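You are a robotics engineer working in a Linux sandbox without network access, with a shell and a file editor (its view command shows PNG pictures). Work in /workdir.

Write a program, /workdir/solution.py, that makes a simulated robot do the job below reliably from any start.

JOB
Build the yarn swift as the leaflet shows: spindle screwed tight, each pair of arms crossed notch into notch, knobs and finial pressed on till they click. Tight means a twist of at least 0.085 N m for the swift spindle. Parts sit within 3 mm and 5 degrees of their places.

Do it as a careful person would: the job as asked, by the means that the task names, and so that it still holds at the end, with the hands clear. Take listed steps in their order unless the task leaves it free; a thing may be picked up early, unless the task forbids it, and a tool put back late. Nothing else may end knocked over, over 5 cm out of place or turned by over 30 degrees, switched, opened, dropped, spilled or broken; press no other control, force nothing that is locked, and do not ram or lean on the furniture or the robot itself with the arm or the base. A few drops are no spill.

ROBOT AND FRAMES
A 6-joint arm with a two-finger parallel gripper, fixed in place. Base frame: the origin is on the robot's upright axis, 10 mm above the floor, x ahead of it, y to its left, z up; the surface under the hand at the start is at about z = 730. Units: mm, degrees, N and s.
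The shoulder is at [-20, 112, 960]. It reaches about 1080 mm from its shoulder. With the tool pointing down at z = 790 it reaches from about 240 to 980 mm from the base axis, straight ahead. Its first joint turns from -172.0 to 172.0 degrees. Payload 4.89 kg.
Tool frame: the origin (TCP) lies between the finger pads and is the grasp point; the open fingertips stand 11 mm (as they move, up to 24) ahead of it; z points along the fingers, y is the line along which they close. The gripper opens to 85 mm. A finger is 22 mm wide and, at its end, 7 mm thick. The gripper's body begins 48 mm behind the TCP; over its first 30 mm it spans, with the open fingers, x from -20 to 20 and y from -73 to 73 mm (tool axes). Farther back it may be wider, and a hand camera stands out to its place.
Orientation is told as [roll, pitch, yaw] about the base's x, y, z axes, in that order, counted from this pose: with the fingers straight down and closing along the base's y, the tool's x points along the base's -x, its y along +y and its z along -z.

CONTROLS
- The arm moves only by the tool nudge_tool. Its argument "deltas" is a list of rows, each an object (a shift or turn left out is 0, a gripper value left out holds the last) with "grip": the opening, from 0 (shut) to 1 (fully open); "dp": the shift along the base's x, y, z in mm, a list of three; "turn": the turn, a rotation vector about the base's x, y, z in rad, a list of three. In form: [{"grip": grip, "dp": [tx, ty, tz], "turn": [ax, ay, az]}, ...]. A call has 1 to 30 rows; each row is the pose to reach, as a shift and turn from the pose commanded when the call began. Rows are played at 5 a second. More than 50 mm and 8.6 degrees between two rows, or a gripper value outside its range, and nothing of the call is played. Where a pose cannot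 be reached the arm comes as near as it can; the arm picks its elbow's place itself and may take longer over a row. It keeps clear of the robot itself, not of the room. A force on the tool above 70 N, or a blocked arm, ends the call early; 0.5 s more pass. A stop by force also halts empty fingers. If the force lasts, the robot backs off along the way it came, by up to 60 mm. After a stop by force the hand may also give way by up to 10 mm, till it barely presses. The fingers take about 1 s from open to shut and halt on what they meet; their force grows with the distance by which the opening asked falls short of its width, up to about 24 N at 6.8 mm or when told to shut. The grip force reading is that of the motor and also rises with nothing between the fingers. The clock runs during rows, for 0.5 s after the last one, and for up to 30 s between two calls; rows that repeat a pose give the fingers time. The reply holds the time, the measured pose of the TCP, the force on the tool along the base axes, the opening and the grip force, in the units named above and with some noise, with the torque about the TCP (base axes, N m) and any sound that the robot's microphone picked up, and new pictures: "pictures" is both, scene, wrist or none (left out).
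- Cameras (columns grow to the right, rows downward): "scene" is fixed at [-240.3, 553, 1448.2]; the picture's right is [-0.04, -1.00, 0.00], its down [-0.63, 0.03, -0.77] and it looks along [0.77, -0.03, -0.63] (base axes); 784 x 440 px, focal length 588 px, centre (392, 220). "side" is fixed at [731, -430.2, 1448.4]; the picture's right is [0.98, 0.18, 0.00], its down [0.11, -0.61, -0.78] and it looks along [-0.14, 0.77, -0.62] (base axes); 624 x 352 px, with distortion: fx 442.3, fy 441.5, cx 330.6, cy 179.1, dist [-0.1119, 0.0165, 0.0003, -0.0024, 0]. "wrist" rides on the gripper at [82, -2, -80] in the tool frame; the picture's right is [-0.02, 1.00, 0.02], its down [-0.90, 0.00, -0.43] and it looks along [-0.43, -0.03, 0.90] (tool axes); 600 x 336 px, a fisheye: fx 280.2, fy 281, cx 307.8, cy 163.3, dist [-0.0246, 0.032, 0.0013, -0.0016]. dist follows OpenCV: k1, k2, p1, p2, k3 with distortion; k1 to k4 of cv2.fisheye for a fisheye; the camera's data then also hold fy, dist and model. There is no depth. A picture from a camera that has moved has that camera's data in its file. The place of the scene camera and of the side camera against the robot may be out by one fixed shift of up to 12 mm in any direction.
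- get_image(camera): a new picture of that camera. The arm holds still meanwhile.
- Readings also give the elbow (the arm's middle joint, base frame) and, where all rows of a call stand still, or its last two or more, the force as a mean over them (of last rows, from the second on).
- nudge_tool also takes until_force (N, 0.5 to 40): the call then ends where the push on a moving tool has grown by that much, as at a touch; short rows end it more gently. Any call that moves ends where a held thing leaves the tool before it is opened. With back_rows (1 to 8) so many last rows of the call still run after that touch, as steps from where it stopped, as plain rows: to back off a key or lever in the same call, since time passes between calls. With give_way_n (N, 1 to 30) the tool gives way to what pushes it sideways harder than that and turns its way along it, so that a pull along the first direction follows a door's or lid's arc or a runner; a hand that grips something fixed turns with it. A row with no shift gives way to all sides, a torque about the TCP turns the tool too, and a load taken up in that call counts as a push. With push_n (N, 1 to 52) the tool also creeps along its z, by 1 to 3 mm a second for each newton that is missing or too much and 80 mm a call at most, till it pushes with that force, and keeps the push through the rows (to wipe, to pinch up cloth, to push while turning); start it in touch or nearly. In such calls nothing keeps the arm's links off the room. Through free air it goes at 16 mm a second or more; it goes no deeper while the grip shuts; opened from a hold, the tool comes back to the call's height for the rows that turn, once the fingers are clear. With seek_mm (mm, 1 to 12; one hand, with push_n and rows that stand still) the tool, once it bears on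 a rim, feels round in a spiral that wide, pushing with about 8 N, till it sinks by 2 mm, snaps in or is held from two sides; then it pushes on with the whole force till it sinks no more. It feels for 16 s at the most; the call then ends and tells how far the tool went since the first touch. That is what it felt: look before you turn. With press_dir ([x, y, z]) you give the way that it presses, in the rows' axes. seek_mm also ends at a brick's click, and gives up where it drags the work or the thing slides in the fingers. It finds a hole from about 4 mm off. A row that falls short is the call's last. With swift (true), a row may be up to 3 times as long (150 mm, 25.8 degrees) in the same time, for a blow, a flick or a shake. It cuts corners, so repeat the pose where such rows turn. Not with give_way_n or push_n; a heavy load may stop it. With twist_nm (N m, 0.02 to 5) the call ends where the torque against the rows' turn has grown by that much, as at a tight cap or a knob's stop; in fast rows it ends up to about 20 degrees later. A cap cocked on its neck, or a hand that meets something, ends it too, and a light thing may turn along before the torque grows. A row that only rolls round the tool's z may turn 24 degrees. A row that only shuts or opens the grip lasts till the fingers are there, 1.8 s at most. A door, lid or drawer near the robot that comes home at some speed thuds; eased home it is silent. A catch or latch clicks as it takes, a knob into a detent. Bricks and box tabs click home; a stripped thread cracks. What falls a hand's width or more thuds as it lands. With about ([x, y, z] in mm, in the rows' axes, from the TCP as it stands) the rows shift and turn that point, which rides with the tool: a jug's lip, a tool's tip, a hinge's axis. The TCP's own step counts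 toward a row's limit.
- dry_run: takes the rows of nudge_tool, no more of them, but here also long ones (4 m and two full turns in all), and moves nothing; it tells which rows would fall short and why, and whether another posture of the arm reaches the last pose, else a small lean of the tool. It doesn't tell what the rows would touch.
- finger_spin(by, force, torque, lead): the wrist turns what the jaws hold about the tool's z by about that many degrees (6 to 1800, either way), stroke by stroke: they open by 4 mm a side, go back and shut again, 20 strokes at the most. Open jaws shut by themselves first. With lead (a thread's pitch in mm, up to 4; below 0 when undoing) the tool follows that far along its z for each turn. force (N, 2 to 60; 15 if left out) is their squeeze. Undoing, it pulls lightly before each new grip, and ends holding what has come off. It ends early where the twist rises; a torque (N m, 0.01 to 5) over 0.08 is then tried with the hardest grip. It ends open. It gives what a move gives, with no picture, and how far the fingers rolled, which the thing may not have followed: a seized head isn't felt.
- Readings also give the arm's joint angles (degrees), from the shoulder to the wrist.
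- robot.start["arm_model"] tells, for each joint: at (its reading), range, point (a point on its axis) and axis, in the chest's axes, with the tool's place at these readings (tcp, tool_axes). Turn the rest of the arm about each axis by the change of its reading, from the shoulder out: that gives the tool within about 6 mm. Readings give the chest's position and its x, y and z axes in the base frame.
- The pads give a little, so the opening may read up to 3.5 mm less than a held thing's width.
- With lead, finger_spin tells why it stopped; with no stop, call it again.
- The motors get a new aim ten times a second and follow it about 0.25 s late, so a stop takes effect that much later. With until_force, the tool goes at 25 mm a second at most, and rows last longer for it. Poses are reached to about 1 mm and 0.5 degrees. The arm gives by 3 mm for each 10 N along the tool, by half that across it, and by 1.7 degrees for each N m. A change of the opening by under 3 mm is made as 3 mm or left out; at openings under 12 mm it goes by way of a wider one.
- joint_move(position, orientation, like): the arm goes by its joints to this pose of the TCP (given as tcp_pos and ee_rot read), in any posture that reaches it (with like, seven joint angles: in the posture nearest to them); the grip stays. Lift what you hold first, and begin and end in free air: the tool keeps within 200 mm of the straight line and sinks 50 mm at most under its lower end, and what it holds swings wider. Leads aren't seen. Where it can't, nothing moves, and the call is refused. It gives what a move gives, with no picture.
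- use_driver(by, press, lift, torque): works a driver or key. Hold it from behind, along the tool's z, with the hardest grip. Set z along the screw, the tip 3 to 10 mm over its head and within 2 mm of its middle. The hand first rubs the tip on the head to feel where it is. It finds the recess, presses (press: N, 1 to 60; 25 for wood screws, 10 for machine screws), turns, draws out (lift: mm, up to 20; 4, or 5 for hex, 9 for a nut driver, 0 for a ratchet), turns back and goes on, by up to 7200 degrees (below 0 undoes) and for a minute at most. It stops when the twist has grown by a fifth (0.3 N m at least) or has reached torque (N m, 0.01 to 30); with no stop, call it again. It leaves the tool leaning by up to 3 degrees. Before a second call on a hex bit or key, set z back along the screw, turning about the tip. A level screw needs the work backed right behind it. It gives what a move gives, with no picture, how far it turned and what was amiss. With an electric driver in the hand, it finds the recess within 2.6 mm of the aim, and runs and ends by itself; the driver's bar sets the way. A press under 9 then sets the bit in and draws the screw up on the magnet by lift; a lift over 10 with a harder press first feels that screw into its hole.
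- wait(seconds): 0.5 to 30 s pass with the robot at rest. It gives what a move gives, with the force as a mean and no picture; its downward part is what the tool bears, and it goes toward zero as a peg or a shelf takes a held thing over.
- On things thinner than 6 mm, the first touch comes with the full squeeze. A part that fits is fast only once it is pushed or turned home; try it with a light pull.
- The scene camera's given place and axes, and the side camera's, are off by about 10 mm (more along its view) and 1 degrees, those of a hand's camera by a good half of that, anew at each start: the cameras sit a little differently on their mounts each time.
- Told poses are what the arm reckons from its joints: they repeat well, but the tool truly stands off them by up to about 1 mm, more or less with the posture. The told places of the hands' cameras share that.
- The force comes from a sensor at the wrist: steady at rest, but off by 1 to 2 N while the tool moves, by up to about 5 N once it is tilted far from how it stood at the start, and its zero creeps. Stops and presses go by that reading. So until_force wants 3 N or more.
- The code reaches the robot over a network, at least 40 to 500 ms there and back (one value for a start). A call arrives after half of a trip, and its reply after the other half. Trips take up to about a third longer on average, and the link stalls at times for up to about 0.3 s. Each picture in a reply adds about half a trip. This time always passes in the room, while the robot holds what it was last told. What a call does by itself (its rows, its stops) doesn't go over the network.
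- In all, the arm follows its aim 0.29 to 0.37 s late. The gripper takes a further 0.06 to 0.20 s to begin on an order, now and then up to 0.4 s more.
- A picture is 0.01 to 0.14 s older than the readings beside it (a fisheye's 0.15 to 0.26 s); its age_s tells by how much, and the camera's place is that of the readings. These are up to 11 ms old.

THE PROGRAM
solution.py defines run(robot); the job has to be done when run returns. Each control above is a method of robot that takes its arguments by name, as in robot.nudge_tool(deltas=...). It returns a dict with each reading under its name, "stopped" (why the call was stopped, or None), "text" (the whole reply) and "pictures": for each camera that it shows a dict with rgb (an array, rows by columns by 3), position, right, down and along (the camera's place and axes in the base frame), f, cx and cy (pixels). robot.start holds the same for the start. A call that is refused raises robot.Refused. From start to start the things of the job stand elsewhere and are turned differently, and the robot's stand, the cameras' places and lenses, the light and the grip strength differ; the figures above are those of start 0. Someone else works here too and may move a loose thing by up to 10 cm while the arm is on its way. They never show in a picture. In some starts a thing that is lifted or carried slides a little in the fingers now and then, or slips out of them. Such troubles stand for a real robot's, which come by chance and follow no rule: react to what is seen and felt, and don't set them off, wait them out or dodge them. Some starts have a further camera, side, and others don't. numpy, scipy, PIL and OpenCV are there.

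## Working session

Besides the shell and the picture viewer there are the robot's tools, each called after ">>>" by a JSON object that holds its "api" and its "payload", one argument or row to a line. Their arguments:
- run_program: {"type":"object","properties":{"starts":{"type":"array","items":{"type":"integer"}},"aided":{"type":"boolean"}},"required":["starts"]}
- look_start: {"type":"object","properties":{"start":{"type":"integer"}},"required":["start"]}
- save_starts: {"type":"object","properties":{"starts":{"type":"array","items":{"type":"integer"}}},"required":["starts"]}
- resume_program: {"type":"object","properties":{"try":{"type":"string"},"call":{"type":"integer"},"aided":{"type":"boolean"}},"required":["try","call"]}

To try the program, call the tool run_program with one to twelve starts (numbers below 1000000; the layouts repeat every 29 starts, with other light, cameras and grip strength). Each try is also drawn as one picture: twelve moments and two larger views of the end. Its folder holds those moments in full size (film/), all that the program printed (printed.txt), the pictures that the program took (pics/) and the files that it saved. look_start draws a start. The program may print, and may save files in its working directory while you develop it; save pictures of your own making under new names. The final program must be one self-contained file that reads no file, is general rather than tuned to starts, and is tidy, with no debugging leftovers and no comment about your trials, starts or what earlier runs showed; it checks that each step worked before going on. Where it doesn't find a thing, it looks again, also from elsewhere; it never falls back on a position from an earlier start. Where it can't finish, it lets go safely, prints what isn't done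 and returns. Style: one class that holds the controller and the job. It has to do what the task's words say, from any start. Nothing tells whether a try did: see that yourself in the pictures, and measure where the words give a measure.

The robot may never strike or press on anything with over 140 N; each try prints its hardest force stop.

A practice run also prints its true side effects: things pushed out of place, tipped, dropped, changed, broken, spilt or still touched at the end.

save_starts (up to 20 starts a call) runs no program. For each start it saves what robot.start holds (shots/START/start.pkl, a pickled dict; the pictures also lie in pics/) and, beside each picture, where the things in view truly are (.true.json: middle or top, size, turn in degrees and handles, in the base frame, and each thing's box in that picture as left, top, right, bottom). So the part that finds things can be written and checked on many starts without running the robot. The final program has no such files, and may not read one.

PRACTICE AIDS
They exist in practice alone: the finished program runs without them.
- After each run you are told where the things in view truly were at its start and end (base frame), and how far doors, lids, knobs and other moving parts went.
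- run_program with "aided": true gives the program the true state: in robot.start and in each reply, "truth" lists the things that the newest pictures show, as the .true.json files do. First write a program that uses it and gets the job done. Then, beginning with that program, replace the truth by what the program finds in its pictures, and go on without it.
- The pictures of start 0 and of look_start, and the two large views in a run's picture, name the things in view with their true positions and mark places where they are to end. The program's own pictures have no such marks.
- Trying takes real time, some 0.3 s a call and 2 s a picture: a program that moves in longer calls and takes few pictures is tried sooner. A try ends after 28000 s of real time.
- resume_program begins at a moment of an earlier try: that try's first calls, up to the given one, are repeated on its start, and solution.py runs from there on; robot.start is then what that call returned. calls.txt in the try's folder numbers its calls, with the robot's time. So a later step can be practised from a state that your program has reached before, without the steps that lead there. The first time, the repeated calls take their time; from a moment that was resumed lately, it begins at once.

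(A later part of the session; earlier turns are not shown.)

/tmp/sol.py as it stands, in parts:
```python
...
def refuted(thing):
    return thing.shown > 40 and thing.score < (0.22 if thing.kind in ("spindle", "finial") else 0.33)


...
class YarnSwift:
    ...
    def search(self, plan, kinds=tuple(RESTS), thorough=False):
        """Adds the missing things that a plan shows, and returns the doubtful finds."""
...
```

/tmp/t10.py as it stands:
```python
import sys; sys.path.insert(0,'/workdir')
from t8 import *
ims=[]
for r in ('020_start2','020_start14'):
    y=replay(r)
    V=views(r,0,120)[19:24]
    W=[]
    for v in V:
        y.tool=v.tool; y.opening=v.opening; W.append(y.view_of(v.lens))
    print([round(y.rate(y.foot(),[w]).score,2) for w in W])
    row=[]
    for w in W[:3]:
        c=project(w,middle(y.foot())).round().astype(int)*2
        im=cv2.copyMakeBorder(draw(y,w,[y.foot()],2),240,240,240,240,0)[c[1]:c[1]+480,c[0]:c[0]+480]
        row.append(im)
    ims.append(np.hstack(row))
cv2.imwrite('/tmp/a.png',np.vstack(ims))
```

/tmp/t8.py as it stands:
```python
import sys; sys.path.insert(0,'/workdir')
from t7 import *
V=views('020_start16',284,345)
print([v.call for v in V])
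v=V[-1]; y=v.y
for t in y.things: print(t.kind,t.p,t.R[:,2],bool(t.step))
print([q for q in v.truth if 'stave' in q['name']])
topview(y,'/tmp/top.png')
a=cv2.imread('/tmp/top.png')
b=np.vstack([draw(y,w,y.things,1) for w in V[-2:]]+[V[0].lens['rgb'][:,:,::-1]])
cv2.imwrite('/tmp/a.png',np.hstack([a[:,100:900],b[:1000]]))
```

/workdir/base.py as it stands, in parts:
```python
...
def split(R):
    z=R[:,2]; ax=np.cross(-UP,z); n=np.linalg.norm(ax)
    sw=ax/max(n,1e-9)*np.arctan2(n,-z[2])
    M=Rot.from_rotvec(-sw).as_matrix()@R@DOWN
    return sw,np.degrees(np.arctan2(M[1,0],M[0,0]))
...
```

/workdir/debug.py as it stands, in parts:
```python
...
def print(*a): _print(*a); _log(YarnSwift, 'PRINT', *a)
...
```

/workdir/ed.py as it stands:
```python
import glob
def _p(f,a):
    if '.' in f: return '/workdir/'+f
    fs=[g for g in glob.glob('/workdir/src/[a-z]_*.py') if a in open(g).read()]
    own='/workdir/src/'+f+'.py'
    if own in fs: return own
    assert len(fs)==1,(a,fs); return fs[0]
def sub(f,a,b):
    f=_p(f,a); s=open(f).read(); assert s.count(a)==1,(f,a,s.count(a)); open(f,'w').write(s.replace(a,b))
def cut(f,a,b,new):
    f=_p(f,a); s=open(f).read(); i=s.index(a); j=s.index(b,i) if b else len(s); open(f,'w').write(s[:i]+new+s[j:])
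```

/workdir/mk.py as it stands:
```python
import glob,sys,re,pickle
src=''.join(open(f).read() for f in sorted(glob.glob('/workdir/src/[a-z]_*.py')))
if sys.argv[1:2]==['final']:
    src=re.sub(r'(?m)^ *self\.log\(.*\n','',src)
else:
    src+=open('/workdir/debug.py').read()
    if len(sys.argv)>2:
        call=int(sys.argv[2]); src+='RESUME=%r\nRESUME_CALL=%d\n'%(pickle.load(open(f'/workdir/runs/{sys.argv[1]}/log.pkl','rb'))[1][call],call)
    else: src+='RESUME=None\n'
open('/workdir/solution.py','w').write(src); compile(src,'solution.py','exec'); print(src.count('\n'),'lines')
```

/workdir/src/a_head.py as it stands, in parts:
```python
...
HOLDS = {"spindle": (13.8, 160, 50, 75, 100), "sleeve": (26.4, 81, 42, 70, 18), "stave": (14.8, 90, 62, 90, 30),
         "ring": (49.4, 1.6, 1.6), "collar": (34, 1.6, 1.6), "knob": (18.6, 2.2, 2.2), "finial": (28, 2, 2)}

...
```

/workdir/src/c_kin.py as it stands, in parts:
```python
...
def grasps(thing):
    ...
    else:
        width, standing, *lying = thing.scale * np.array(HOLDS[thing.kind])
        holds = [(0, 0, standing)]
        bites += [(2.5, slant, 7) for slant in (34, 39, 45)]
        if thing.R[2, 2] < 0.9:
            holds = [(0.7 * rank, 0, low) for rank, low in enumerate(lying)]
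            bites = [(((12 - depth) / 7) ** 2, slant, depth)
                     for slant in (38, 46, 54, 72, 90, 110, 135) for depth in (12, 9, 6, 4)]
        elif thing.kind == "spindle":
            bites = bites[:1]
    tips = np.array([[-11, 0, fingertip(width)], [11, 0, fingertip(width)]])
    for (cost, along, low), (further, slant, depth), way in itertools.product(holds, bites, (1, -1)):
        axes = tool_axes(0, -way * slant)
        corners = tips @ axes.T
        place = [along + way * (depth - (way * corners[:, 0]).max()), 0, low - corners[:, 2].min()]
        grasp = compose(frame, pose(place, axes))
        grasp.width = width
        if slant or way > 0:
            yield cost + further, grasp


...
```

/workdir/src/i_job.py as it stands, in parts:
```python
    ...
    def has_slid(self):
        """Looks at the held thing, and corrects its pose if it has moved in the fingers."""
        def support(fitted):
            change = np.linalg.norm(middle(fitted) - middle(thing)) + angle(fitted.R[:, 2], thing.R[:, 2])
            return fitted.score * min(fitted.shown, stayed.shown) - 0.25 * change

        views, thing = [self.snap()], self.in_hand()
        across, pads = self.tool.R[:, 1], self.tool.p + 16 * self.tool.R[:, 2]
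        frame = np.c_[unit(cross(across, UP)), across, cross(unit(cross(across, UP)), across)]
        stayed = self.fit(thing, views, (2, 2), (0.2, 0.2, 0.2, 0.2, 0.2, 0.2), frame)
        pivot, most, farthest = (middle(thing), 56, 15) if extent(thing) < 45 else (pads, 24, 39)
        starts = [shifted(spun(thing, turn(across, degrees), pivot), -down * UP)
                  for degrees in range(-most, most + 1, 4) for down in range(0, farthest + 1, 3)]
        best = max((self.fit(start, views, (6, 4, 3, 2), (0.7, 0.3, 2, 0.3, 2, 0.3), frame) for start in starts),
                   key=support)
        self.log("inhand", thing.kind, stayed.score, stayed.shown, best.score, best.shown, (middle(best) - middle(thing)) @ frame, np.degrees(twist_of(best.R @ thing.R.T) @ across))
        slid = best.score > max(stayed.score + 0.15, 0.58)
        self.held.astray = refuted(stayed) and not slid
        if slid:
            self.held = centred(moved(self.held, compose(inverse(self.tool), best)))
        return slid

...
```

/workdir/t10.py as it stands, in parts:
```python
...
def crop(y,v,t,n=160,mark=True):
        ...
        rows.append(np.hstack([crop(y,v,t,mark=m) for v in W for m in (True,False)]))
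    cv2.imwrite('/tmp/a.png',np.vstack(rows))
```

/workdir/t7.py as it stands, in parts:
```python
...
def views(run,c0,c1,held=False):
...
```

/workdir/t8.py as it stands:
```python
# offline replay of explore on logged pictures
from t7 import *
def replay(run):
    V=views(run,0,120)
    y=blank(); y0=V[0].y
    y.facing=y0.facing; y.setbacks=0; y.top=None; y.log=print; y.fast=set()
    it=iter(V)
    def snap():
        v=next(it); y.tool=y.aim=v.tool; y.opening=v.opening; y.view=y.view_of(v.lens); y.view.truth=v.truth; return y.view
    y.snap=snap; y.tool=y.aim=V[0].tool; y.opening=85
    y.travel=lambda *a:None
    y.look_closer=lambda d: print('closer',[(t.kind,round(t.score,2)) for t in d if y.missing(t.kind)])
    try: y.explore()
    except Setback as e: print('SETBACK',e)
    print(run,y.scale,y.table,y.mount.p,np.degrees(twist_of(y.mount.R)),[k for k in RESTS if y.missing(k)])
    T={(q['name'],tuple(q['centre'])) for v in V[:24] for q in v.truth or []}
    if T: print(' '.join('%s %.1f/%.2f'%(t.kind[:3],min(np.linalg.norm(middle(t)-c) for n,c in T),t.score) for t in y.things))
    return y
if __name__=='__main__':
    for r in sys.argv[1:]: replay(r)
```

```bash
cd /workdir && python3 - <<'E'
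from ed import *
sub('i_job','self.held.astray = refuted(stayed) and not slid','self.held.astray = stayed.shown > 12 and stayed.score < 0.2 and not slid')
import glob,re,collections
C=collections.Counter(); n=0
for f in sorted(glob.glob('runs/0[23]*/log.txt')):
    if f[5:8] not in ('020','026','030','033'): continue
    n+=1; k=None
    for l in open(f):
        m=re.match(r'\[\d+\] pick (\w+)',l)
        if m: k=m.group(1)
        if '!!' in l and 'left the tool' in l: C[k]+=1; print(f[5:17],k,l.split()[0],l.split()[3],re.search('row \d+',l).group(),end=' | ')
print(n,C)
E
```

```text
020_start11/ sle [278] None row 6 | 020_start14/ rin [121] None row 4 | 020_start14/ rin [137] None row 3 | 020_start14/ sle [215] None row 6 | 020_start16/ sta [283] None row 5 | 020_start5/l rin [101] None row 4 | 020_start5/l fin [925] thud row 16 | 026_start30/ spi [73] None row 4 | 026_start30/ arm [181] thud row 6 | 026_start30/ col [520] None row 5 | 026_start65/ kno [379] None row 4 | 026_start84/ arm [318] None row 6 | 026_start86/ arm [164] None row 6 | 026_start86/ sle [213] None row 6 | 026_start86/ fin [566] thud row 5 | 030_start60/ arm [304] None row 6 | 030_start83/ rin [124] None row 6 | 033_start113 arm [126] None row 7 | 033_start95/ rin [129] None row 1 | 033_start95/ rin [152] None row 4 | 033_start95/ rin [174] None row 1 | 033_start99/ rac [606] None row 8 | 30 Counter({'rin': 7, 'arm': 5, 'sle': 3, 'fin': 2, 'sta': 1, 'spi': 1, 'col': 1, 'kno': 1, 'rac': 1})<stdin>:11: SyntaxWarning: invalid escape sequence '\d'
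```

```bash
cd /workdir && export OMP_NUM_THREADS=1 OPENBLAS_NUM_THREADS=1 && python3 mk.py; grep -h "scale" runs/033_start95/log.txt | cut -c1-90; awk -F'[][]' '$2>=100 && $2<=215' runs/033_start95/log.txt | grep -v "PRINT\|STEP\|sighting" | cut -c1-130; grep -h "pick rin" runs/0{26,30,33}_*/log.txt | awk '{print $5,$7,$8,$9,$10,$11}' | sort | uniq -c | tr '\n' ';'; cat > /tmp/q.py <<'E'
import sys; sys.path.insert(0,'/workdir')
from t10 import *
import glob
ims=[]
for r in sorted(glob.glob('/workdir/runs/03[03]_*')):
    run=r.split('/')[-1]
    for v in [v for v in views(run,0,260,True) if v.held[0].kind=='ring'][:1]:
        t=v.held[0]; im=crop(v.y,v,t,170,False); cv2.putText(im,'%s w%.1f s%.2f'%(run[9:],v.opening-49.8*t.scale,t.scale),(2,12),0,.45,(255,255,255)); ims.append(im)
ims=(ims+[ims[0]*0]*10)[:14]
cv2.imwrite('/tmp/a.png',np.vstack([np.hstack(ims[:7]),np.hstack(ims[7:])]))
E
python3 /tmp/q.py
```

```text
2298 lines
[50] scale 1.0550 734.22 [-2.62  2.43 13.98] [ 0.23  0.4  -0.76] missing [] foot [602.15 6
[103] pick rin(481,534,738.9)0.89 lean 39 grasp [-6.8   0.   24.66] gap 9.0
[121] UPDATE gone ['rin(481,534,738.9)0.89'] new ['rin(477,450,738.5)0.86']
[125] pick rin(477,450,739.0)0.82 lean 39 grasp [-6.8   0.   24.66] gap 9.0
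[129] !! nudge_tool None stopped in row 1: the held thing left the tool; the commanded pose is now the measured one
[143] UPDATE gone ['rin(477,450,739.0)0.82'] new ['rin(493,463,738.3)0.85']
[147] pick rin(493,463,738.6)0.87 lean 39 grasp [-6.8   0.   24.66] gap 9.0
[152] !! nudge_tool None stopped in row 4: the held thing left the tool; the commanded pose is now the measured one
[170] pick rin(487,465,738.5)0.86 lean 39 grasp [-6.8   0.   24.66] gap 9.0
[174] !! nudge_tool None stopped in row 1: the held thing left the tool; the commanded pose is now the measured one
[188] UPDATE gone ['rin(487,465,738.5)0.86'] new ['rin(496,475,738.4)0.81']
[192] pick rin(496,476,738.7)0.88 lean 39 grasp [-6.8   0.   24.66] gap 9.0
[199] inhand ring 0.8 55 0.86 57 [ 0.11 -0.18 -0.13] 0.35
[203] descend [-0.26  0.12  0.34] [-0.4  0.5  3.8]
[209] confirm 0.83 144 [ 0.8  -0.18 -0.15] 0.42
[213] pick arm(769,378,744.2)0.82 lean 12 grasp [-53.12   0.    27.13] gap 4.5
      1 39 [-6.64 0. 24.5 ] gap;      2 39 [-6.72 0. 24.59] gap 9.0;      1 39 [-6.75 0. 24.61] gap 9.0;      5 39 [-6.8 0. 24.66] gap 9.0;      1 39 [-6.88 0. 24.75] gap 9.0;      1 39 [-6.9 0. 24.77] gap 9.0;      1 39 [-6.93 0. 24.79] gap 9.0;      4 39 [-7.03 0. 24.89] gap 9.0;      1 39 [-7.1 0. 24.96] gap 9.0;      1 39 [-7.17 0. 25.02] gap 9.0;      3 39 [-7.18 0. 25.03] gap 9.0;      1 39 [-7.19 0. 25.03] gap 9.0;      1 39 [-7.27 0. 25.11] gap 9.0;      1 39 [-7.31 0. 25.14] gap 9.0;      3 39 [-7.46 0. 25.27] gap 9.0;      1 39 [-7.46 0. 25.28] gap 9.0;
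```

View /tmp/a.png

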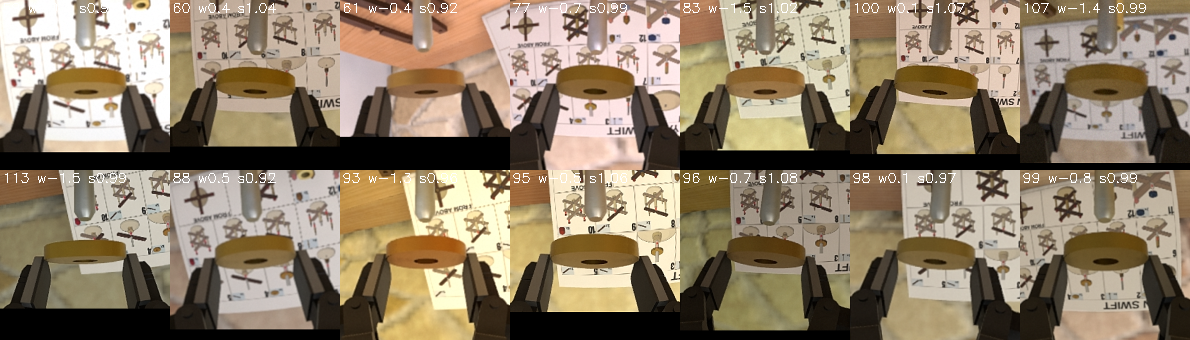

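```bash
cd /workdir && export OMP_NUM_THREADS=1 OPENBLAS_NUM_THREADS=1 && python3 - <<'E'
from ed import *
sub('c_kin','''        elif thing.kind == "spindle":
            bites = bites[:1]
''','''        elif thing.kind == "spindle":
            bites = bites[:1]
        elif thing.kind == "ring":
            bites[1:] = [(slant / 40, slant, 22 * np.cos(np.radians(slant))) for slant in (18, 30, 39, 45, 50)]
''')
sub('a_head','"ring": (49.4, 1.6, 1.6)','"ring": (49.4, 1.2, 1.2)')
E
python3 mk.py; (timeout 3000 python3 t5.py 025_start{33,35,36,38,41,44,49,52,53,54,55} > /tmp/g1.txt 2>&1 &) ; sleep 2; timeout 570 python3 t5.py 2 3 5 10 14 16 18 19 026_start{46,30} > /tmp/g2.txt 2>&1; cat /tmp/g1.txt /tmp/g2.txt | awk '{s=$1" "$2; for(i=3;i<=NF;i++) if($i ~ /^ri:|FAIL|SHOVE/) s=s" "$i; print s, $NF}' | tr '\n' ';'
```

```text
2300 lines
025_start33 52 ri:38/39 P0;025_start35 57 ri:38/39 P0;025_start36 49 ri:38/39 P0;025_start38 80 ri:38/39 P0;025_start41 38 ri:39/39 P0;025_start44 46 ri:38/39 P0;025_start49 52 ri:38/39 P0;025_start52 62 ri:17/18 ri:39/38 P0;025_start53 40 ri:38/39 P0;2 61 ri:39/39 P0;3 63 ri:38/39 P0;5 48 ri:38/39 P0;10 40 ri:39/39 P0;14 45 ri:38/39 P0;16 52 ri:39/39 P0;18 38 ri:38/39 P0;19 48 ri:38/39 P0;026_start46 62 ri:39/39 P0;026_start30 49 ri:38/39 P0;
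```

```bash
cd /workdir && sleep 60; pkill -f t5.py; python3 mk.py; cp -r src /tmp/src_run034
```

```text
2300 lines
```

>>> {"api": "run_program", "payload": {
  "starts": [87,92,97,101,103,105,108,109,110,114]
}}

```text
start 87: the program ran to its end; ended at 1996 s after 674 calls; force stops 0; side effects: none; picture: runs/034_start87/film.png
truly, at the start (base frame, mm): stone foot middle [618.0, 411.0, 754.0], turned 1.0 degrees; bearing ring middle [335.0, 332.0, 734.0], turned 158.0 degrees; cross arm middle [795.0, 362.0, 739.0], turned 49.0 degrees; cross arm middle [802.0, 294.0, 739.0], turned 49.0 degrees; cross arm middle [864.0, 273.0, 739.0], turned 57.0 degrees; cross arm middle [890.0, 157.0, 739.0], turned 28.0 degrees; cane sleeve middle [413.0, 645.0, 781.0], turned 75.0 degrees; cane stave middle [362.0, 447.0, 808.0], turned -44.0 degrees; cane stave middle [401.0, 494.0, 808.0], turned -51.0 degrees; cane stave middle [439.0, 541.0, 808.0], turned 135.0 degrees; cane stave middle [477.0, 588.0, 808.0], turned -180.0 degrees; top collar middle [604.0, 184.0, 736.0], turned 148.0 degrees; swift spindle middle [315.0, 576.0, 743.0], turned 66.0 degrees; stave knob middle [376.0, 698.0, 741.0], turned -54.0 degrees; stave knob middle [449.0, 906.0, 741.0], turned -44.0 degrees; stave knob middle [536.0, 634.0, 741.0], turned 62.0 degrees
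truly, at the end (base frame, mm): stone foot middle [618.0, 411.0, 754.0], turned 1.0 degrees; bearing ring middle [619.0, 411.0, 800.0], turned -145.0 degrees; cross arm middle [618.0, 411.0, 932.0], turned -81.0 degrees; cross arm middle [618.0, 411.0, 932.0], turned 8.0 degrees; cross arm middle [618.0, 411.0, 813.0], turned -81.0 degrees; cross arm middle [618.0, 411.0, 813.0], turned 8.0 degrees; cane sleeve middle [618.0, 410.0, 873.0], turned -49.0 degrees; cane stave middle [496.0, 393.0, 880.0], turned -162.0 degrees; cane stave middle [598.0, 533.0, 880.0], turned -150.0 degrees; cane stave middle [740.0, 428.0, 880.0], turned 39.0 degrees; cane stave middle [637.0, 289.0, 880.0], turned 73.0 degrees; top collar middle [618.0, 411.0, 947.0], turned 170.0 degrees; swift spindle middle [618.0, 411.0, 867.0], turned 74.0 degrees; stave knob middle [740.0, 428.0, 953.0], turned -164.0 degrees; stave knob middle [496.0, 393.0, 953.0], turned -179.0 degrees; stave knob middle [599.0, 533.0, 953.0], turned -48.0 degrees
The swift is built.

start 92: the program ran to its end; ended at 2134 s after 669 calls; force stops 0; side effects: none; picture: runs/034_start92/film.png
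truly, at the start (base frame, mm): stone foot middle [515.0, -206.0, 772.0], turned 87.0 degrees; bearing ring middle [630.0, -7.0, 752.0], turned -12.0 degrees; cross arm middle [609.0, -453.0, 757.0], turned -2.0 degrees; cross arm middle [720.0, -525.0, 757.0], turned 4.0 degrees; cross arm middle [704.0, -586.0, 757.0], turned 3.0 degrees; cross arm middle [560.0, -642.0, 757.0], turned -18.0 degrees; cane sleeve middle [834.0, 1.0, 799.0], turned 13.0 degrees; cane stave middle [623.0, -116.0, 826.0], turned 59.0 degrees; cane stave middle [683.0, -125.0, 826.0], turned 88.0 degrees; cane stave middle [743.0, -135.0, 826.0], turned -152.0 degrees; cane stave middle [803.0, -144.0, 826.0], turned 138.0 degrees; top collar middle [499.0, -73.0, 754.0], turned 46.0 degrees; swift spindle middle [886.0, 188.0, 761.0], turned 144.0 degrees; stave knob middle [844.0, -38.0, 759.0], turned -13.0 degrees; stave knob middle [765.0, 68.0, 759.0], turned -11.0 degrees; stave knob middle [692.0, -245.0, 759.0], turned 106.0 degrees
truly, at the end (base frame, mm): stone foot middle [515.0, -206.0, 772.0], turned 87.0 degrees; bearing ring middle [515.0, -206.0, 818.0], turned -79.0 degrees; cross arm middle [514.0, -206.0, 831.0], turned 65.0 degrees; cross arm middle [514.0, -206.0, 831.0], turned -25.0 degrees; cross arm middle [514.0, -206.0, 951.0], turned 65.0 degrees; cross arm middle [515.0, -206.0, 951.0], turned -24.0 degrees; cane sleeve middle [514.0, -207.0, 891.0], turned 78.0 degrees; cane stave middle [567.0, -94.0, 898.0], turned 132.0 degrees; cane stave middle [462.0, -318.0, 898.0], turned 146.0 degrees; cane stave middle [402.0, -155.0, 898.0], turned -70.0 degrees; cane stave middle [627.0, -257.0, 898.0], turned -161.0 degrees; top collar middle [514.0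, -206.0, 967.0], turned 57.0 degrees; swift spindle middle [515.0, -206.0, 886.0], turned 15.0 degrees; stave knob middle [627.0, -257.0, 972.0], turned 47.0 degrees; stave knob middle [402.0, -156.0, 972.0], turned 58.0 degrees; stave knob middle [567.0, -94.0, 972.0], turned -156.0 degrees
Setback: stopped in row 18: the held thing left the tool; the commanded pose is now the measured one.
The swift is built.

start 97: the program ran to its end; ended at 2025 s after 657 calls; force stops 0; side effects: none; picture: runs/034_start97/film.png
truly, at the start (base frame, mm): 
truly, at the end (base frame, mm): stone foot middle [597.0, 398.0, 758.0], turned 172.0 degrees; bearing ring middle [597.0, 398.0, 804.0], turned 103.0 degrees; cross arm middle [596.0, 399.0, 817.0], turned -82.0 degrees; cross arm middle [597.0, 398.0, 817.0], turned 8.0 degrees; cross arm middle [597.0, 399.0, 935.0], turned -82.0 degrees; cross arm middle [597.0, 399.0, 935.0], turned 8.0 degrees; cane sleeve middle [597.0, 398.0, 876.0], turned 147.0 degrees; cane stave middle [578.0, 520.0, 883.0], turned -106.0 degrees; cane stave middle [476.0, 382.0, 883.0], turned 54.0 degrees; cane stave middle [718.0, 415.0, 883.0], turned 164.0 degrees; cane stave middle [615.0, 278.0, 883.0], turned 177.0 degrees; top collar middle [596.0, 398.0, 950.0], turned -88.0 degrees; swift spindle middle [597.0, 398.0, 870.0], turned -170.0 degrees; stave knob middle [718.0, 415.0, 956.0], turned -142.0 degrees; stave knob middle [476.0, 382.0, 956.0], turned -180.0 degrees; stave knob middle [615.0, 278.0, 956.0], turned 34.0 degrees
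The swift is built.

start 101: the program ran to its end; ended at 2339 s after 795 calls; force stops 0; side effects: none; picture: runs/034_start101/film.png
truly, at the start (base frame, mm): stone foot middle [668.0, -188.0, 769.0], turned 17.0 degrees; bearing ring middle [490.0, -214.0, 750.0], turned -4.0 degrees; cross arm middle [522.0, -353.0, 755.0], turned -179.0 degrees; cross arm middle [706.0, -408.0, 755.0], turned 23.0 degrees; cross arm middle [795.0, -481.0, 755.0], turned -178.0 degrees; cross arm middle [683.0, -541.0, 755.0], turned 8.0 degrees; cane sleeve middle [584.0, 138.0, 794.0], turned 167.0 degrees; cane stave middle [570.0, 18.0, 820.0], turned 56.0 degrees; cane stave middle [627.0, 15.0, 820.0], turned -127.0 degrees; cane stave middle [684.0, 11.0, 820.0], turned 112.0 degrees; cane stave middle [741.0, 8.0, 820.0], turned 161.0 degrees; top collar middle [514.0, 226.0, 752.0], turned 45.0 degrees; swift spindle middle [738.0, 168.0, 759.0], turned -168.0 degrees; stave knob middle [524.0, -151.0, 757.0], turned 121.0 degrees; stave knob middle [962.0, 124.0, 757.0], turned -96.0 degrees; stave knob middle [801.0, -50.0, 757.0], turned 58.0 degrees
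truly, at the end (base frame, mm): stone foot middle [668.0, -188.0, 769.0], turned 17.0 degrees; bearing ring middle [668.0, -189.0, 812.0], turned 51.0 degrees; cross arm middle [668.0, -188.0, 825.0], turned -90.0 degrees; cross arm middle [668.0, -189.0, 825.0], turned 0.0 degrees; cross arm middle [668.0, -189.0, 937.0], turned -90.0 degrees; cross arm middle [668.0, -189.0, 937.0], turned 1.0 degrees; cane sleeve middle [668.0, -189.0, 881.0], turned -121.0 degrees; cane stave middle [668.0, -304.0, 887.0], turned 119.0 degrees; cane stave middle [784.0, -187.0, 887.0], turned 8.0 degrees; cane stave middle [552.0, -190.0, 887.0], turned -154.0 degrees; cane stave middle [668.0, -73.0, 887.0], turned -120.0 degrees; top collar middle [669.0, -188.0, 951.0], turned 1.0 degrees; swift spindle middle [668.0, -188.0, 875.0], turned -52.0 degrees; stave knob middle [668.0, -304.0, 956.0], turned -106.0 degrees; stave knob middle [553.0, -190.0, 956.0], turned -2.0 degrees; stave knob middle [668.0, -73.0, 956.0], turned 148.0 degrees
Setback: the fingers met something over the arm.
Setback: stopped in row 10: the held thing left the tool; the commanded pose is now the measured one.
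Setback: stopped in row 8: the held thing left the tool; the commanded pose is now the measured one.
Setback: stopped in row 20: the held thing left the tool; the commanded pose is now the measured one.
The swift is built.

start 103: the program ran to its end; ended at 2285 s after 694 calls; force stops 0; side effects: none; picture: runs/034_start103/film.png
truly, at the start (base frame, mm): stone foot middle [651.0, 286.0, 773.0], turned 24.0 degrees; bearing ring middle [533.0, 575.0, 754.0], turned 133.0 degrees; cross arm middle [818.0, 80.0, 759.0], turned 33.0 degrees; cross arm middle [675.0, 144.0, 759.0], turned 26.0 degrees; cross arm middle [991.0, -32.0, 759.0], turned -123.0 degrees; cross arm middle [882.0, 51.0, 759.0], turned 38.0 degrees; cane sleeve middle [485.0, 535.0, 799.0], turned 141.0 degrees; cane stave middle [506.0, 331.0, 826.0], turned -122.0 degrees; cane stave middle [536.0, 382.0, 826.0], turned 73.0 degrees; cane stave middle [567.0, 433.0, 826.0], turned -159.0 degrees; cane stave middle [598.0, 484.0, 826.0], turned 94.0 degrees; top collar middle [586.0, 681.0, 756.0], turned -61.0 degrees; swift spindle middle [553.0, 836.0, 763.0], turned 156.0 degrees; stave knob middle [499.0, 238.0, 760.0], turned -167.0 degrees; stave knob middle [465.0, 421.0, 760.0], turned -100.0 degrees; stave knob middle [396.0, 453.0, 760.0], turned 163.0 degrees
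truly, at the end (base frame, mm): stone foot middle [651.0, 286.0, 773.0], turned 24.0 degrees; bearing ring middle [652.0, 286.0, 819.0], turned -124.0 degrees; cross arm middle [651.0, 285.0, 831.0], turned -75.0 degrees; cross arm middle [651.0, 286.0, 831.0], turned -165.0 degrees; cross arm middle [651.0, 285.0, 948.0], turned 105.0 degrees; cross arm middle [651.0, 286.0, 948.0], turned -164.0 degrees; cane sleeve middle [651.0, 286.0, 890.0], turned 21.0 degrees; cane stave middle [620.0, 403.0, 897.0], turned 144.0 degrees; cane stave middle [535.0, 254.0, 897.0], turned -45.0 degrees; cane stave middle [682.0, 168.0, 897.0], turned 96.0 degrees; cane stave middle [768.0, 318.0, 897.0], turned -8.0 degrees; top collar middle [651.0, 286.0, 963.0], turned -72.0 degrees; swift spindle middle [651.0, 286.0, 884.0], turned -26.0 degrees; stave knob middle [535.0, 254.0, 969.0], turned 116.0 degrees; stave knob middle [683.0, 168.0, 969.0], turned 157.0 degrees; stave knob middle [768.0, 318.0, 969.0], turned -10.0 degrees
Setback: stopped in row 7: the held thing left the tool; the commanded pose is now the measured one.
Setback: stopped in row 5: the held thing left the tool; the commanded pose is now the measured one.
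The swift is built.

start 105: the program ran to its end; ended at 1910 s after 667 calls; force stops 0; side effects: none; picture: runs/034_start105/film.png
truly, at the start (base frame, mm): 
truly, at the end (base frame, mm): stone foot middle [657.0, 413.0, 761.0], turned -179.0 degrees; bearing ring middle [658.0, 413.0, 805.0], turned 71.0 degrees; cross arm middle [657.0, 413.0, 818.0], turned 153.0 degrees; cross arm middle [657.0, 413.0, 818.0], turned -117.0 degrees; cross arm middle [658.0, 413.0, 931.0], turned -28.0 degrees; cross arm middle [657.0, 413.0, 931.0], turned 63.0 degrees; cane sleeve middle [657.0, 413.0, 874.0], turned 38.0 degrees; cane stave middle [761.0, 359.0, 881.0], turned -85.0 degrees; cane stave middle [711.0, 517.0, 881.0], turned 34.0 degrees; cane stave middle [604.0, 309.0, 881.0], turned -164.0 degrees; cane stave middle [554.0, 467.0, 881.0], turned -159.0 degrees; top collar middle [657.0, 414.0, 945.0], turned -64.0 degrees; swift spindle middle [657.0, 413.0, 869.0], turned 96.0 degrees; stave knob middle [604.0, 309.0, 950.0], turned 20.0 degrees; stave knob middle [711.0, 517.0, 950.0], turned -120.0 degrees; stave knob middle [554.0, 467.0, 950.0], turned 127.0 degrees
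The swift is built.

start 108: the program ran to its end; ended at 2314 s after 709 calls; force stops 0; side effects: none; picture: runs/034_start108/film.png
truly, at the start (base frame, mm): stone foot middle [577.0, 464.0, 754.0], turned 65.0 degrees; bearing ring middle [557.0, 799.0, 734.0], turned 69.0 degrees; cross arm middle [464.0, 227.0, 739.0], turned -34.0 degrees; cross arm middle [669.0, 311.0, 739.0], turned 51.0 degrees; cross arm middle [773.0, 239.0, 739.0], turned 36.0 degrees; cross arm middle [874.0, 176.0, 739.0], turned 36.0 degrees; cane sleeve middle [218.0, 485.0, 782.0], turned 11.0 degrees; cane stave middle [339.0, 487.0, 810.0], turned -60.0 degrees; cane stave middle [376.0, 537.0, 810.0], turned 42.0 degrees; cane stave middle [413.0, 587.0, 810.0], turned -85.0 degrees; cane stave middle [450.0, 637.0, 810.0], turned -150.0 degrees; top collar middle [394.0, 702.0, 736.0], turned -11.0 degrees; swift spindle middle [228.0, 694.0, 744.0], turned 138.0 degrees; stave knob middle [348.0, 394.0, 741.0], turned -63.0 degrees; stave knob middle [273.0, 381.0, 741.0], turned 86.0 degrees; stave knob middle [265.0, 329.0, 741.0], turned -43.0 degrees
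truly, at the end (base frame, mm): stone foot middle [577.0, 464.0, 754.0], turned 65.0 degrees; bearing ring middle [578.0, 464.0, 802.0], turned 65.0 degrees; cross arm middle [578.0, 464.0, 815.0], turned -32.0 degrees; cross arm middle [577.0, 465.0, 815.0], turned -123.0 degrees; cross arm middle [578.0, 464.0, 937.0], turned -32.0 degrees; cross arm middle [578.0, 464.0, 937.0], turned -122.0 degrees; cane sleeve middle [578.0, 464.0, 876.0], turned -104.0 degrees; cane stave middle [471.0, 531.0, 883.0], turned 178.0 degrees; cane stave middle [510.0, 358.0, 883.0], turned -77.0 degrees; cane stave middle [645.0, 571.0, 883.0], turned 177.0 degrees; cane stave middle [685.0, 397.0, 883.0], turned 105.0 degrees; top collar middle [577.0, 464.0, 952.0], turned -39.0 degrees; swift spindle middle [577.0, 464.0, 870.0], turned 141.0 degrees; stave knob middle [685.0, 397.0, 958.0], turned -163.0 degrees; stave knob middle [471.0, 531.0, 958.0], turned -25.0 degrees; stave knob middle [510.0, 358.0, 958.0], turned -153.0 degrees
Setback: stopped in row 10: the held thing left the tool; the commanded pose is now the measured one.
Setback: stopped in row 6: the held thing left the tool; the commanded pose is now the measured one.
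The swift is built.

start 109: the program ran to its end; ended at 1964 s after 701 calls; force stops 0; side effects: none; picture: runs/034_start109/film.png
truly, at the start (base frame, mm): 
truly, at the end (base frame, mm): stone foot middle [676.0, 512.0, 763.0], turned 72.0 degrees; bearing ring middle [675.0, 512.0, 812.0], turned 98.0 degrees; cross arm middle [675.0, 512.0, 826.0], turned -73.0 degrees; cross arm middle [675.0, 512.0, 826.0], turned 16.0 degrees; cross arm middle [675.0, 512.0, 953.0], turned -73.0 degrees; cross arm middle [675.0, 512.0, 953.0], turned 17.0 degrees; cane sleeve middle [675.0, 512.0, 890.0], turned 61.0 degrees; cane stave middle [550.0, 475.0, 897.0], turned 41.0 degrees; cane stave middle [801.0, 549.0, 897.0], turned -25.0 degrees; cane stave middle [638.0, 638.0, 897.0], turned 37.0 degrees; cane stave middle [713.0, 386.0, 897.0], turned -28.0 degrees; top collar middle [676.0, 512.0, 969.0], turned -141.0 degrees; swift spindle middle [676.0, 512.0, 883.0], turned -30.0 degrees; stave knob middle [550.0, 475.0, 975.0], turned -164.0 degrees; stave knob middle [713.0, 386.0, 975.0], turned -24.0 degrees; stave knob middle [638.0, 638.0, 975.0], turned -137.0 degrees
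The swift is built.

start 110: the program ran to its end; ended at 2153 s after 680 calls; force stops 0; side effects: none; picture: runs/034_start110/film.png
truly, at the start (base frame, mm): 
truly, at the end (base frame, mm): stone foot middle [581.0, 516.0, 764.0], turned -129.0 degrees; bearing ring middle [581.0, 515.0, 813.0], turned 22.0 degrees; cross arm middle [582.0, 516.0, 827.0], turned -47.0 degrees; cross arm middle [582.0, 516.0, 827.0], turned -137.0 degrees; cross arm middle [582.0, 516.0, 954.0], turned -47.0 degrees; cross arm middle [582.0, 516.0, 954.0], turned -137.0 degrees; cane sleeve middle [582.0, 516.0, 890.0], turned 116.0 degrees; cane stave middle [493.0, 612.0, 898.0], turned -172.0 degrees; cane stave middle [486.0, 427.0, 898.0], turned -165.0 degrees; cane stave middle [678.0, 606.0, 898.0], turned 63.0 degrees; cane stave middle [671.0, 420.0, 898.0], turned 87.0 degrees; top collar middle [581.0, 516.0, 970.0], turned -91.0 degrees; swift spindle middle [581.0, 516.0, 884.0], turned -24.0 degrees; stave knob middle [486.0, 427.0, 976.0], turned 61.0 degrees; stave knob middle [678.0, 606.0, 976.0], turned 90.0 degrees; stave knob middle [493.0, 612.0, 976.0], turned 17.0 degrees
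Setback: the fingers closed to 0.0 mm on the collar.
The swift is built.

start 114: the program ran to its end; ended at 2012 s after 635 calls; force stops 0; side effects: none; picture: runs/034_start114/film.png
truly, at the start (base frame, mm): stone foot middle [622.0, 415.0, 754.0], turned 133.0 degrees; bearing ring middle [287.0, 611.0, 736.0], turned 71.0 degrees; cross arm middle [625.0, 187.0, 740.0], turned 38.0 degrees; cross arm middle [799.0, 229.0, 740.0], turned 41.0 degrees; cross arm middle [738.0, 68.0, 740.0], turned 40.0 degrees; cross arm middle [877.0, 28.0, 740.0], turned 14.0 degrees; cane sleeve middle [498.0, 674.0, 778.0], turned -145.0 degrees; cane stave middle [360.0, 491.0, 803.0], turned -76.0 degrees; cane stave middle [409.0, 518.0, 803.0], turned -123.0 degrees; cane stave middle [457.0, 545.0, 803.0], turned 11.0 degrees; cane stave middle [506.0, 572.0, 803.0], turned -47.0 degrees; top collar middle [659.0, 73.0, 737.0], turned -40.0 degrees; swift spindle middle [440.0, 808.0, 744.0], turned -173.0 degrees; stave knob middle [533.0, 646.0, 742.0], turned 103.0 degrees; stave knob middle [513.0, 350.0, 742.0], turned 21.0 degrees; stave knob middle [415.0, 654.0, 742.0], turned -13.0 degrees
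truly, at the end (base frame, mm): stone foot middle [622.0, 415.0, 754.0], turned 133.0 degrees; bearing ring middle [622.0, 415.0, 796.0], turned -41.0 degrees; cross arm middle [622.0, 415.0, 808.0], turned 162.0 degrees; cross arm middle [622.0, 415.0, 808.0], turned 72.0 degrees; cross arm middle [622.0, 414.0, 917.0], turned 162.0 degrees; cross arm middle [622.0, 414.0, 917.0], turned 72.0 degrees; cane sleeve middle [622.0, 415.0, 863.0], turned -77.0 degrees; cane stave middle [656.0, 522.0, 869.0], turned -11.0 degrees; cane stave middle [587.0, 307.0, 869.0], turned -48.0 degrees; cane stave middle [730.0, 381.0, 869.0], turned 77.0 degrees; cane stave middle [514.0, 449.0, 869.0], turned 43.0 degrees; top collar middle [621.0, 415.0, 931.0], turned 2.0 degrees; swift spindle middle [622.0, 415.0, 857.0], turned 104.0 degrees; stave knob middle [514.0, 449.0, 936.0], turned -172.0 degrees; stave knob middle [730.0, 381.0, 936.0], turned 100.0 degrees; stave knob middle [587.0, 307.0, 936.0], turned 56.0 degrees
The swift is built.
```

```bash
cd /workdir; ls; cat mk.py; cat lg.sh; wc -l src/*.py
```

```text
base.py
debug.py
dev.py
ed.py
exp.py
exp_turn.py
fin30.pkl
fitdev.py
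geo.py
lg.sh
mk.py
mont.py
pics
runs
shots
solution.py
src
start0
t1.py
t10.py
t11.py
t12.py
t13.py
t14.py
t15.py
t16.py
t17.py
t18.py
t19.py
t2.py
t20.py
t21.py
t22.py
t23.py
t3.py
t4.py
t5.py
t6.py
t7.py
t8.py
t9.py
v
import glob,sys,re,pickle
src=''.join(open(f).read() for f in sorted(glob.glob('/workdir/src/[a-z]_*.py')))
if sys.argv[1:2]==['final']:
    src=re.sub(r'(?m)^ *self\.log\(.*\n','',src)
else:
    src+=open('/workdir/debug.py').read()
    if len(sys.argv)>2:
        call=int(sys.argv[2]); src+='RESUME=%r\nRESUME_CALL=%d\n'%(pickle.load(open(f'/workdir/runs/{sys.argv[1]}/log.pkl','rb'))[1][call],call)
    else: src+='RESUME=None\n'
open('/workdir/solution.py','w').write(src); compile(src,'solution.py','exec'); print(src.count('\n'),'lines')
grep -v -E "STEP|descend|inhand|confirm|sighting|\] press|\] spin|axis err" runs/$1/log.txt | sed 's/; the commanded pose is now the measured one//' | cut -c1-${2:-170}
   100 src/a_head.py
   286 src/b_shapes.py
   240 src/c_kin.py
   103 src/d_motion.py
   258 src/e_vision.py
   162 src/f_find.py
   225 src/g_plan.py
   165 src/h_track.py
   422 src/i_job.py
   196 src/j_prop.py
    48 src/k_run.py
  2205 total
```

```bash
cd /workdir; ls -d */034* 034* 2>/dev/null; find . -maxdepth 2 -name "034*" | head -20
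```

```text
runs/034_start101
runs/034_start103
runs/034_start105
runs/034_start108
runs/034_start109
runs/034_start110
runs/034_start114
runs/034_start87
runs/034_start92
runs/034_start97
./runs/034_start105
./runs/034_start87
./runs/034_start103
./runs/034_start97
./runs/034_start114
./runs/034_start92
./runs/034_start109
./runs/034_start108
./runs/034_start110
./runs/034_start101
```

```bash
cd /workdir; for r in runs/034_*; do echo "$r snaps=$(grep -c -i snap $r/log.txt) pops=$(grep -c -i "pop" $r/log.txt) thud=$(grep -c -i thud $r/log.txt) torque=$(grep -c 'rose to the torque' $r/log.txt) calls=$(wc -l < $r/calls.txt)"; cat $r/printed.txt; done; ls runs/034_start101 runs/034_start101/film
```

```text
runs/034_start101 snaps=10 pops=0 thud=2 torque=2 calls=795
Setback: the fingers met something over the arm.
Setback: stopped in row 10: the held thing left the tool; the commanded pose is now the measured one.
Setback: stopped in row 8: the held thing left the tool; the commanded pose is now the measured one.
Setback: stopped in row 20: the held thing left the tool; the commanded pose is now the measured one.
The swift is built.
runs/034_start103 snaps=10 pops=0 thud=0 torque=2 calls=694
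Setback: stopped in row 7: the held thing left the tool; the commanded pose is now the measured one.
Setback: stopped in row 5: the held thing left the tool; the commanded pose is now the measured one.
The swift is built.
runs/034_start105 snaps=10 pops=0 thud=0 torque=2 calls=667
The swift is built.
runs/034_start108 snaps=10 pops=0 thud=1 torque=2 calls=709
Setback: stopped in row 10: the held thing left the tool; the commanded pose is now the measured one.
Setback: stopped in row 6: the held thing left the tool; the commanded pose is now the measured one.
The swift is built.
runs/034_start109 snaps=10 pops=0 thud=0 torque=2 calls=701
The swift is built.
runs/034_start110 snaps=10 pops=0 thud=0 torque=2 calls=680
Setback: the fingers closed to 0.0 mm on the collar.
The swift is built.
runs/034_start114 snaps=10 pops=0 thud=0 torque=2 calls=635
The swift is built.
runs/034_start87 snaps=10 pops=0 thud=0 torque=2 calls=674
The swift is built.
runs/034_start92 snaps=10 pops=0 thud=1 torque=2 calls=669
Setback: stopped in row 18: the held thing left the tool; the commanded pose is now the measured one.
The swift is built.
runs/034_start97 snaps=10 pops=0 thud=0 torque=2 calls=657
The swift is built.
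runs/034_start101:
calls.txt
film
film.png
log.pkl
log.txt
pics
printed.txt
solution.py

runs/034_start101/film:
00_0s.png
01_44s.png
02_119s.png
03_211s.png
04_343s.png
05_555s.png
06_856s.png
07_1168s.png
08_1522s.png
09_1782s.png
10_2084s.png
11_2339s.png
```

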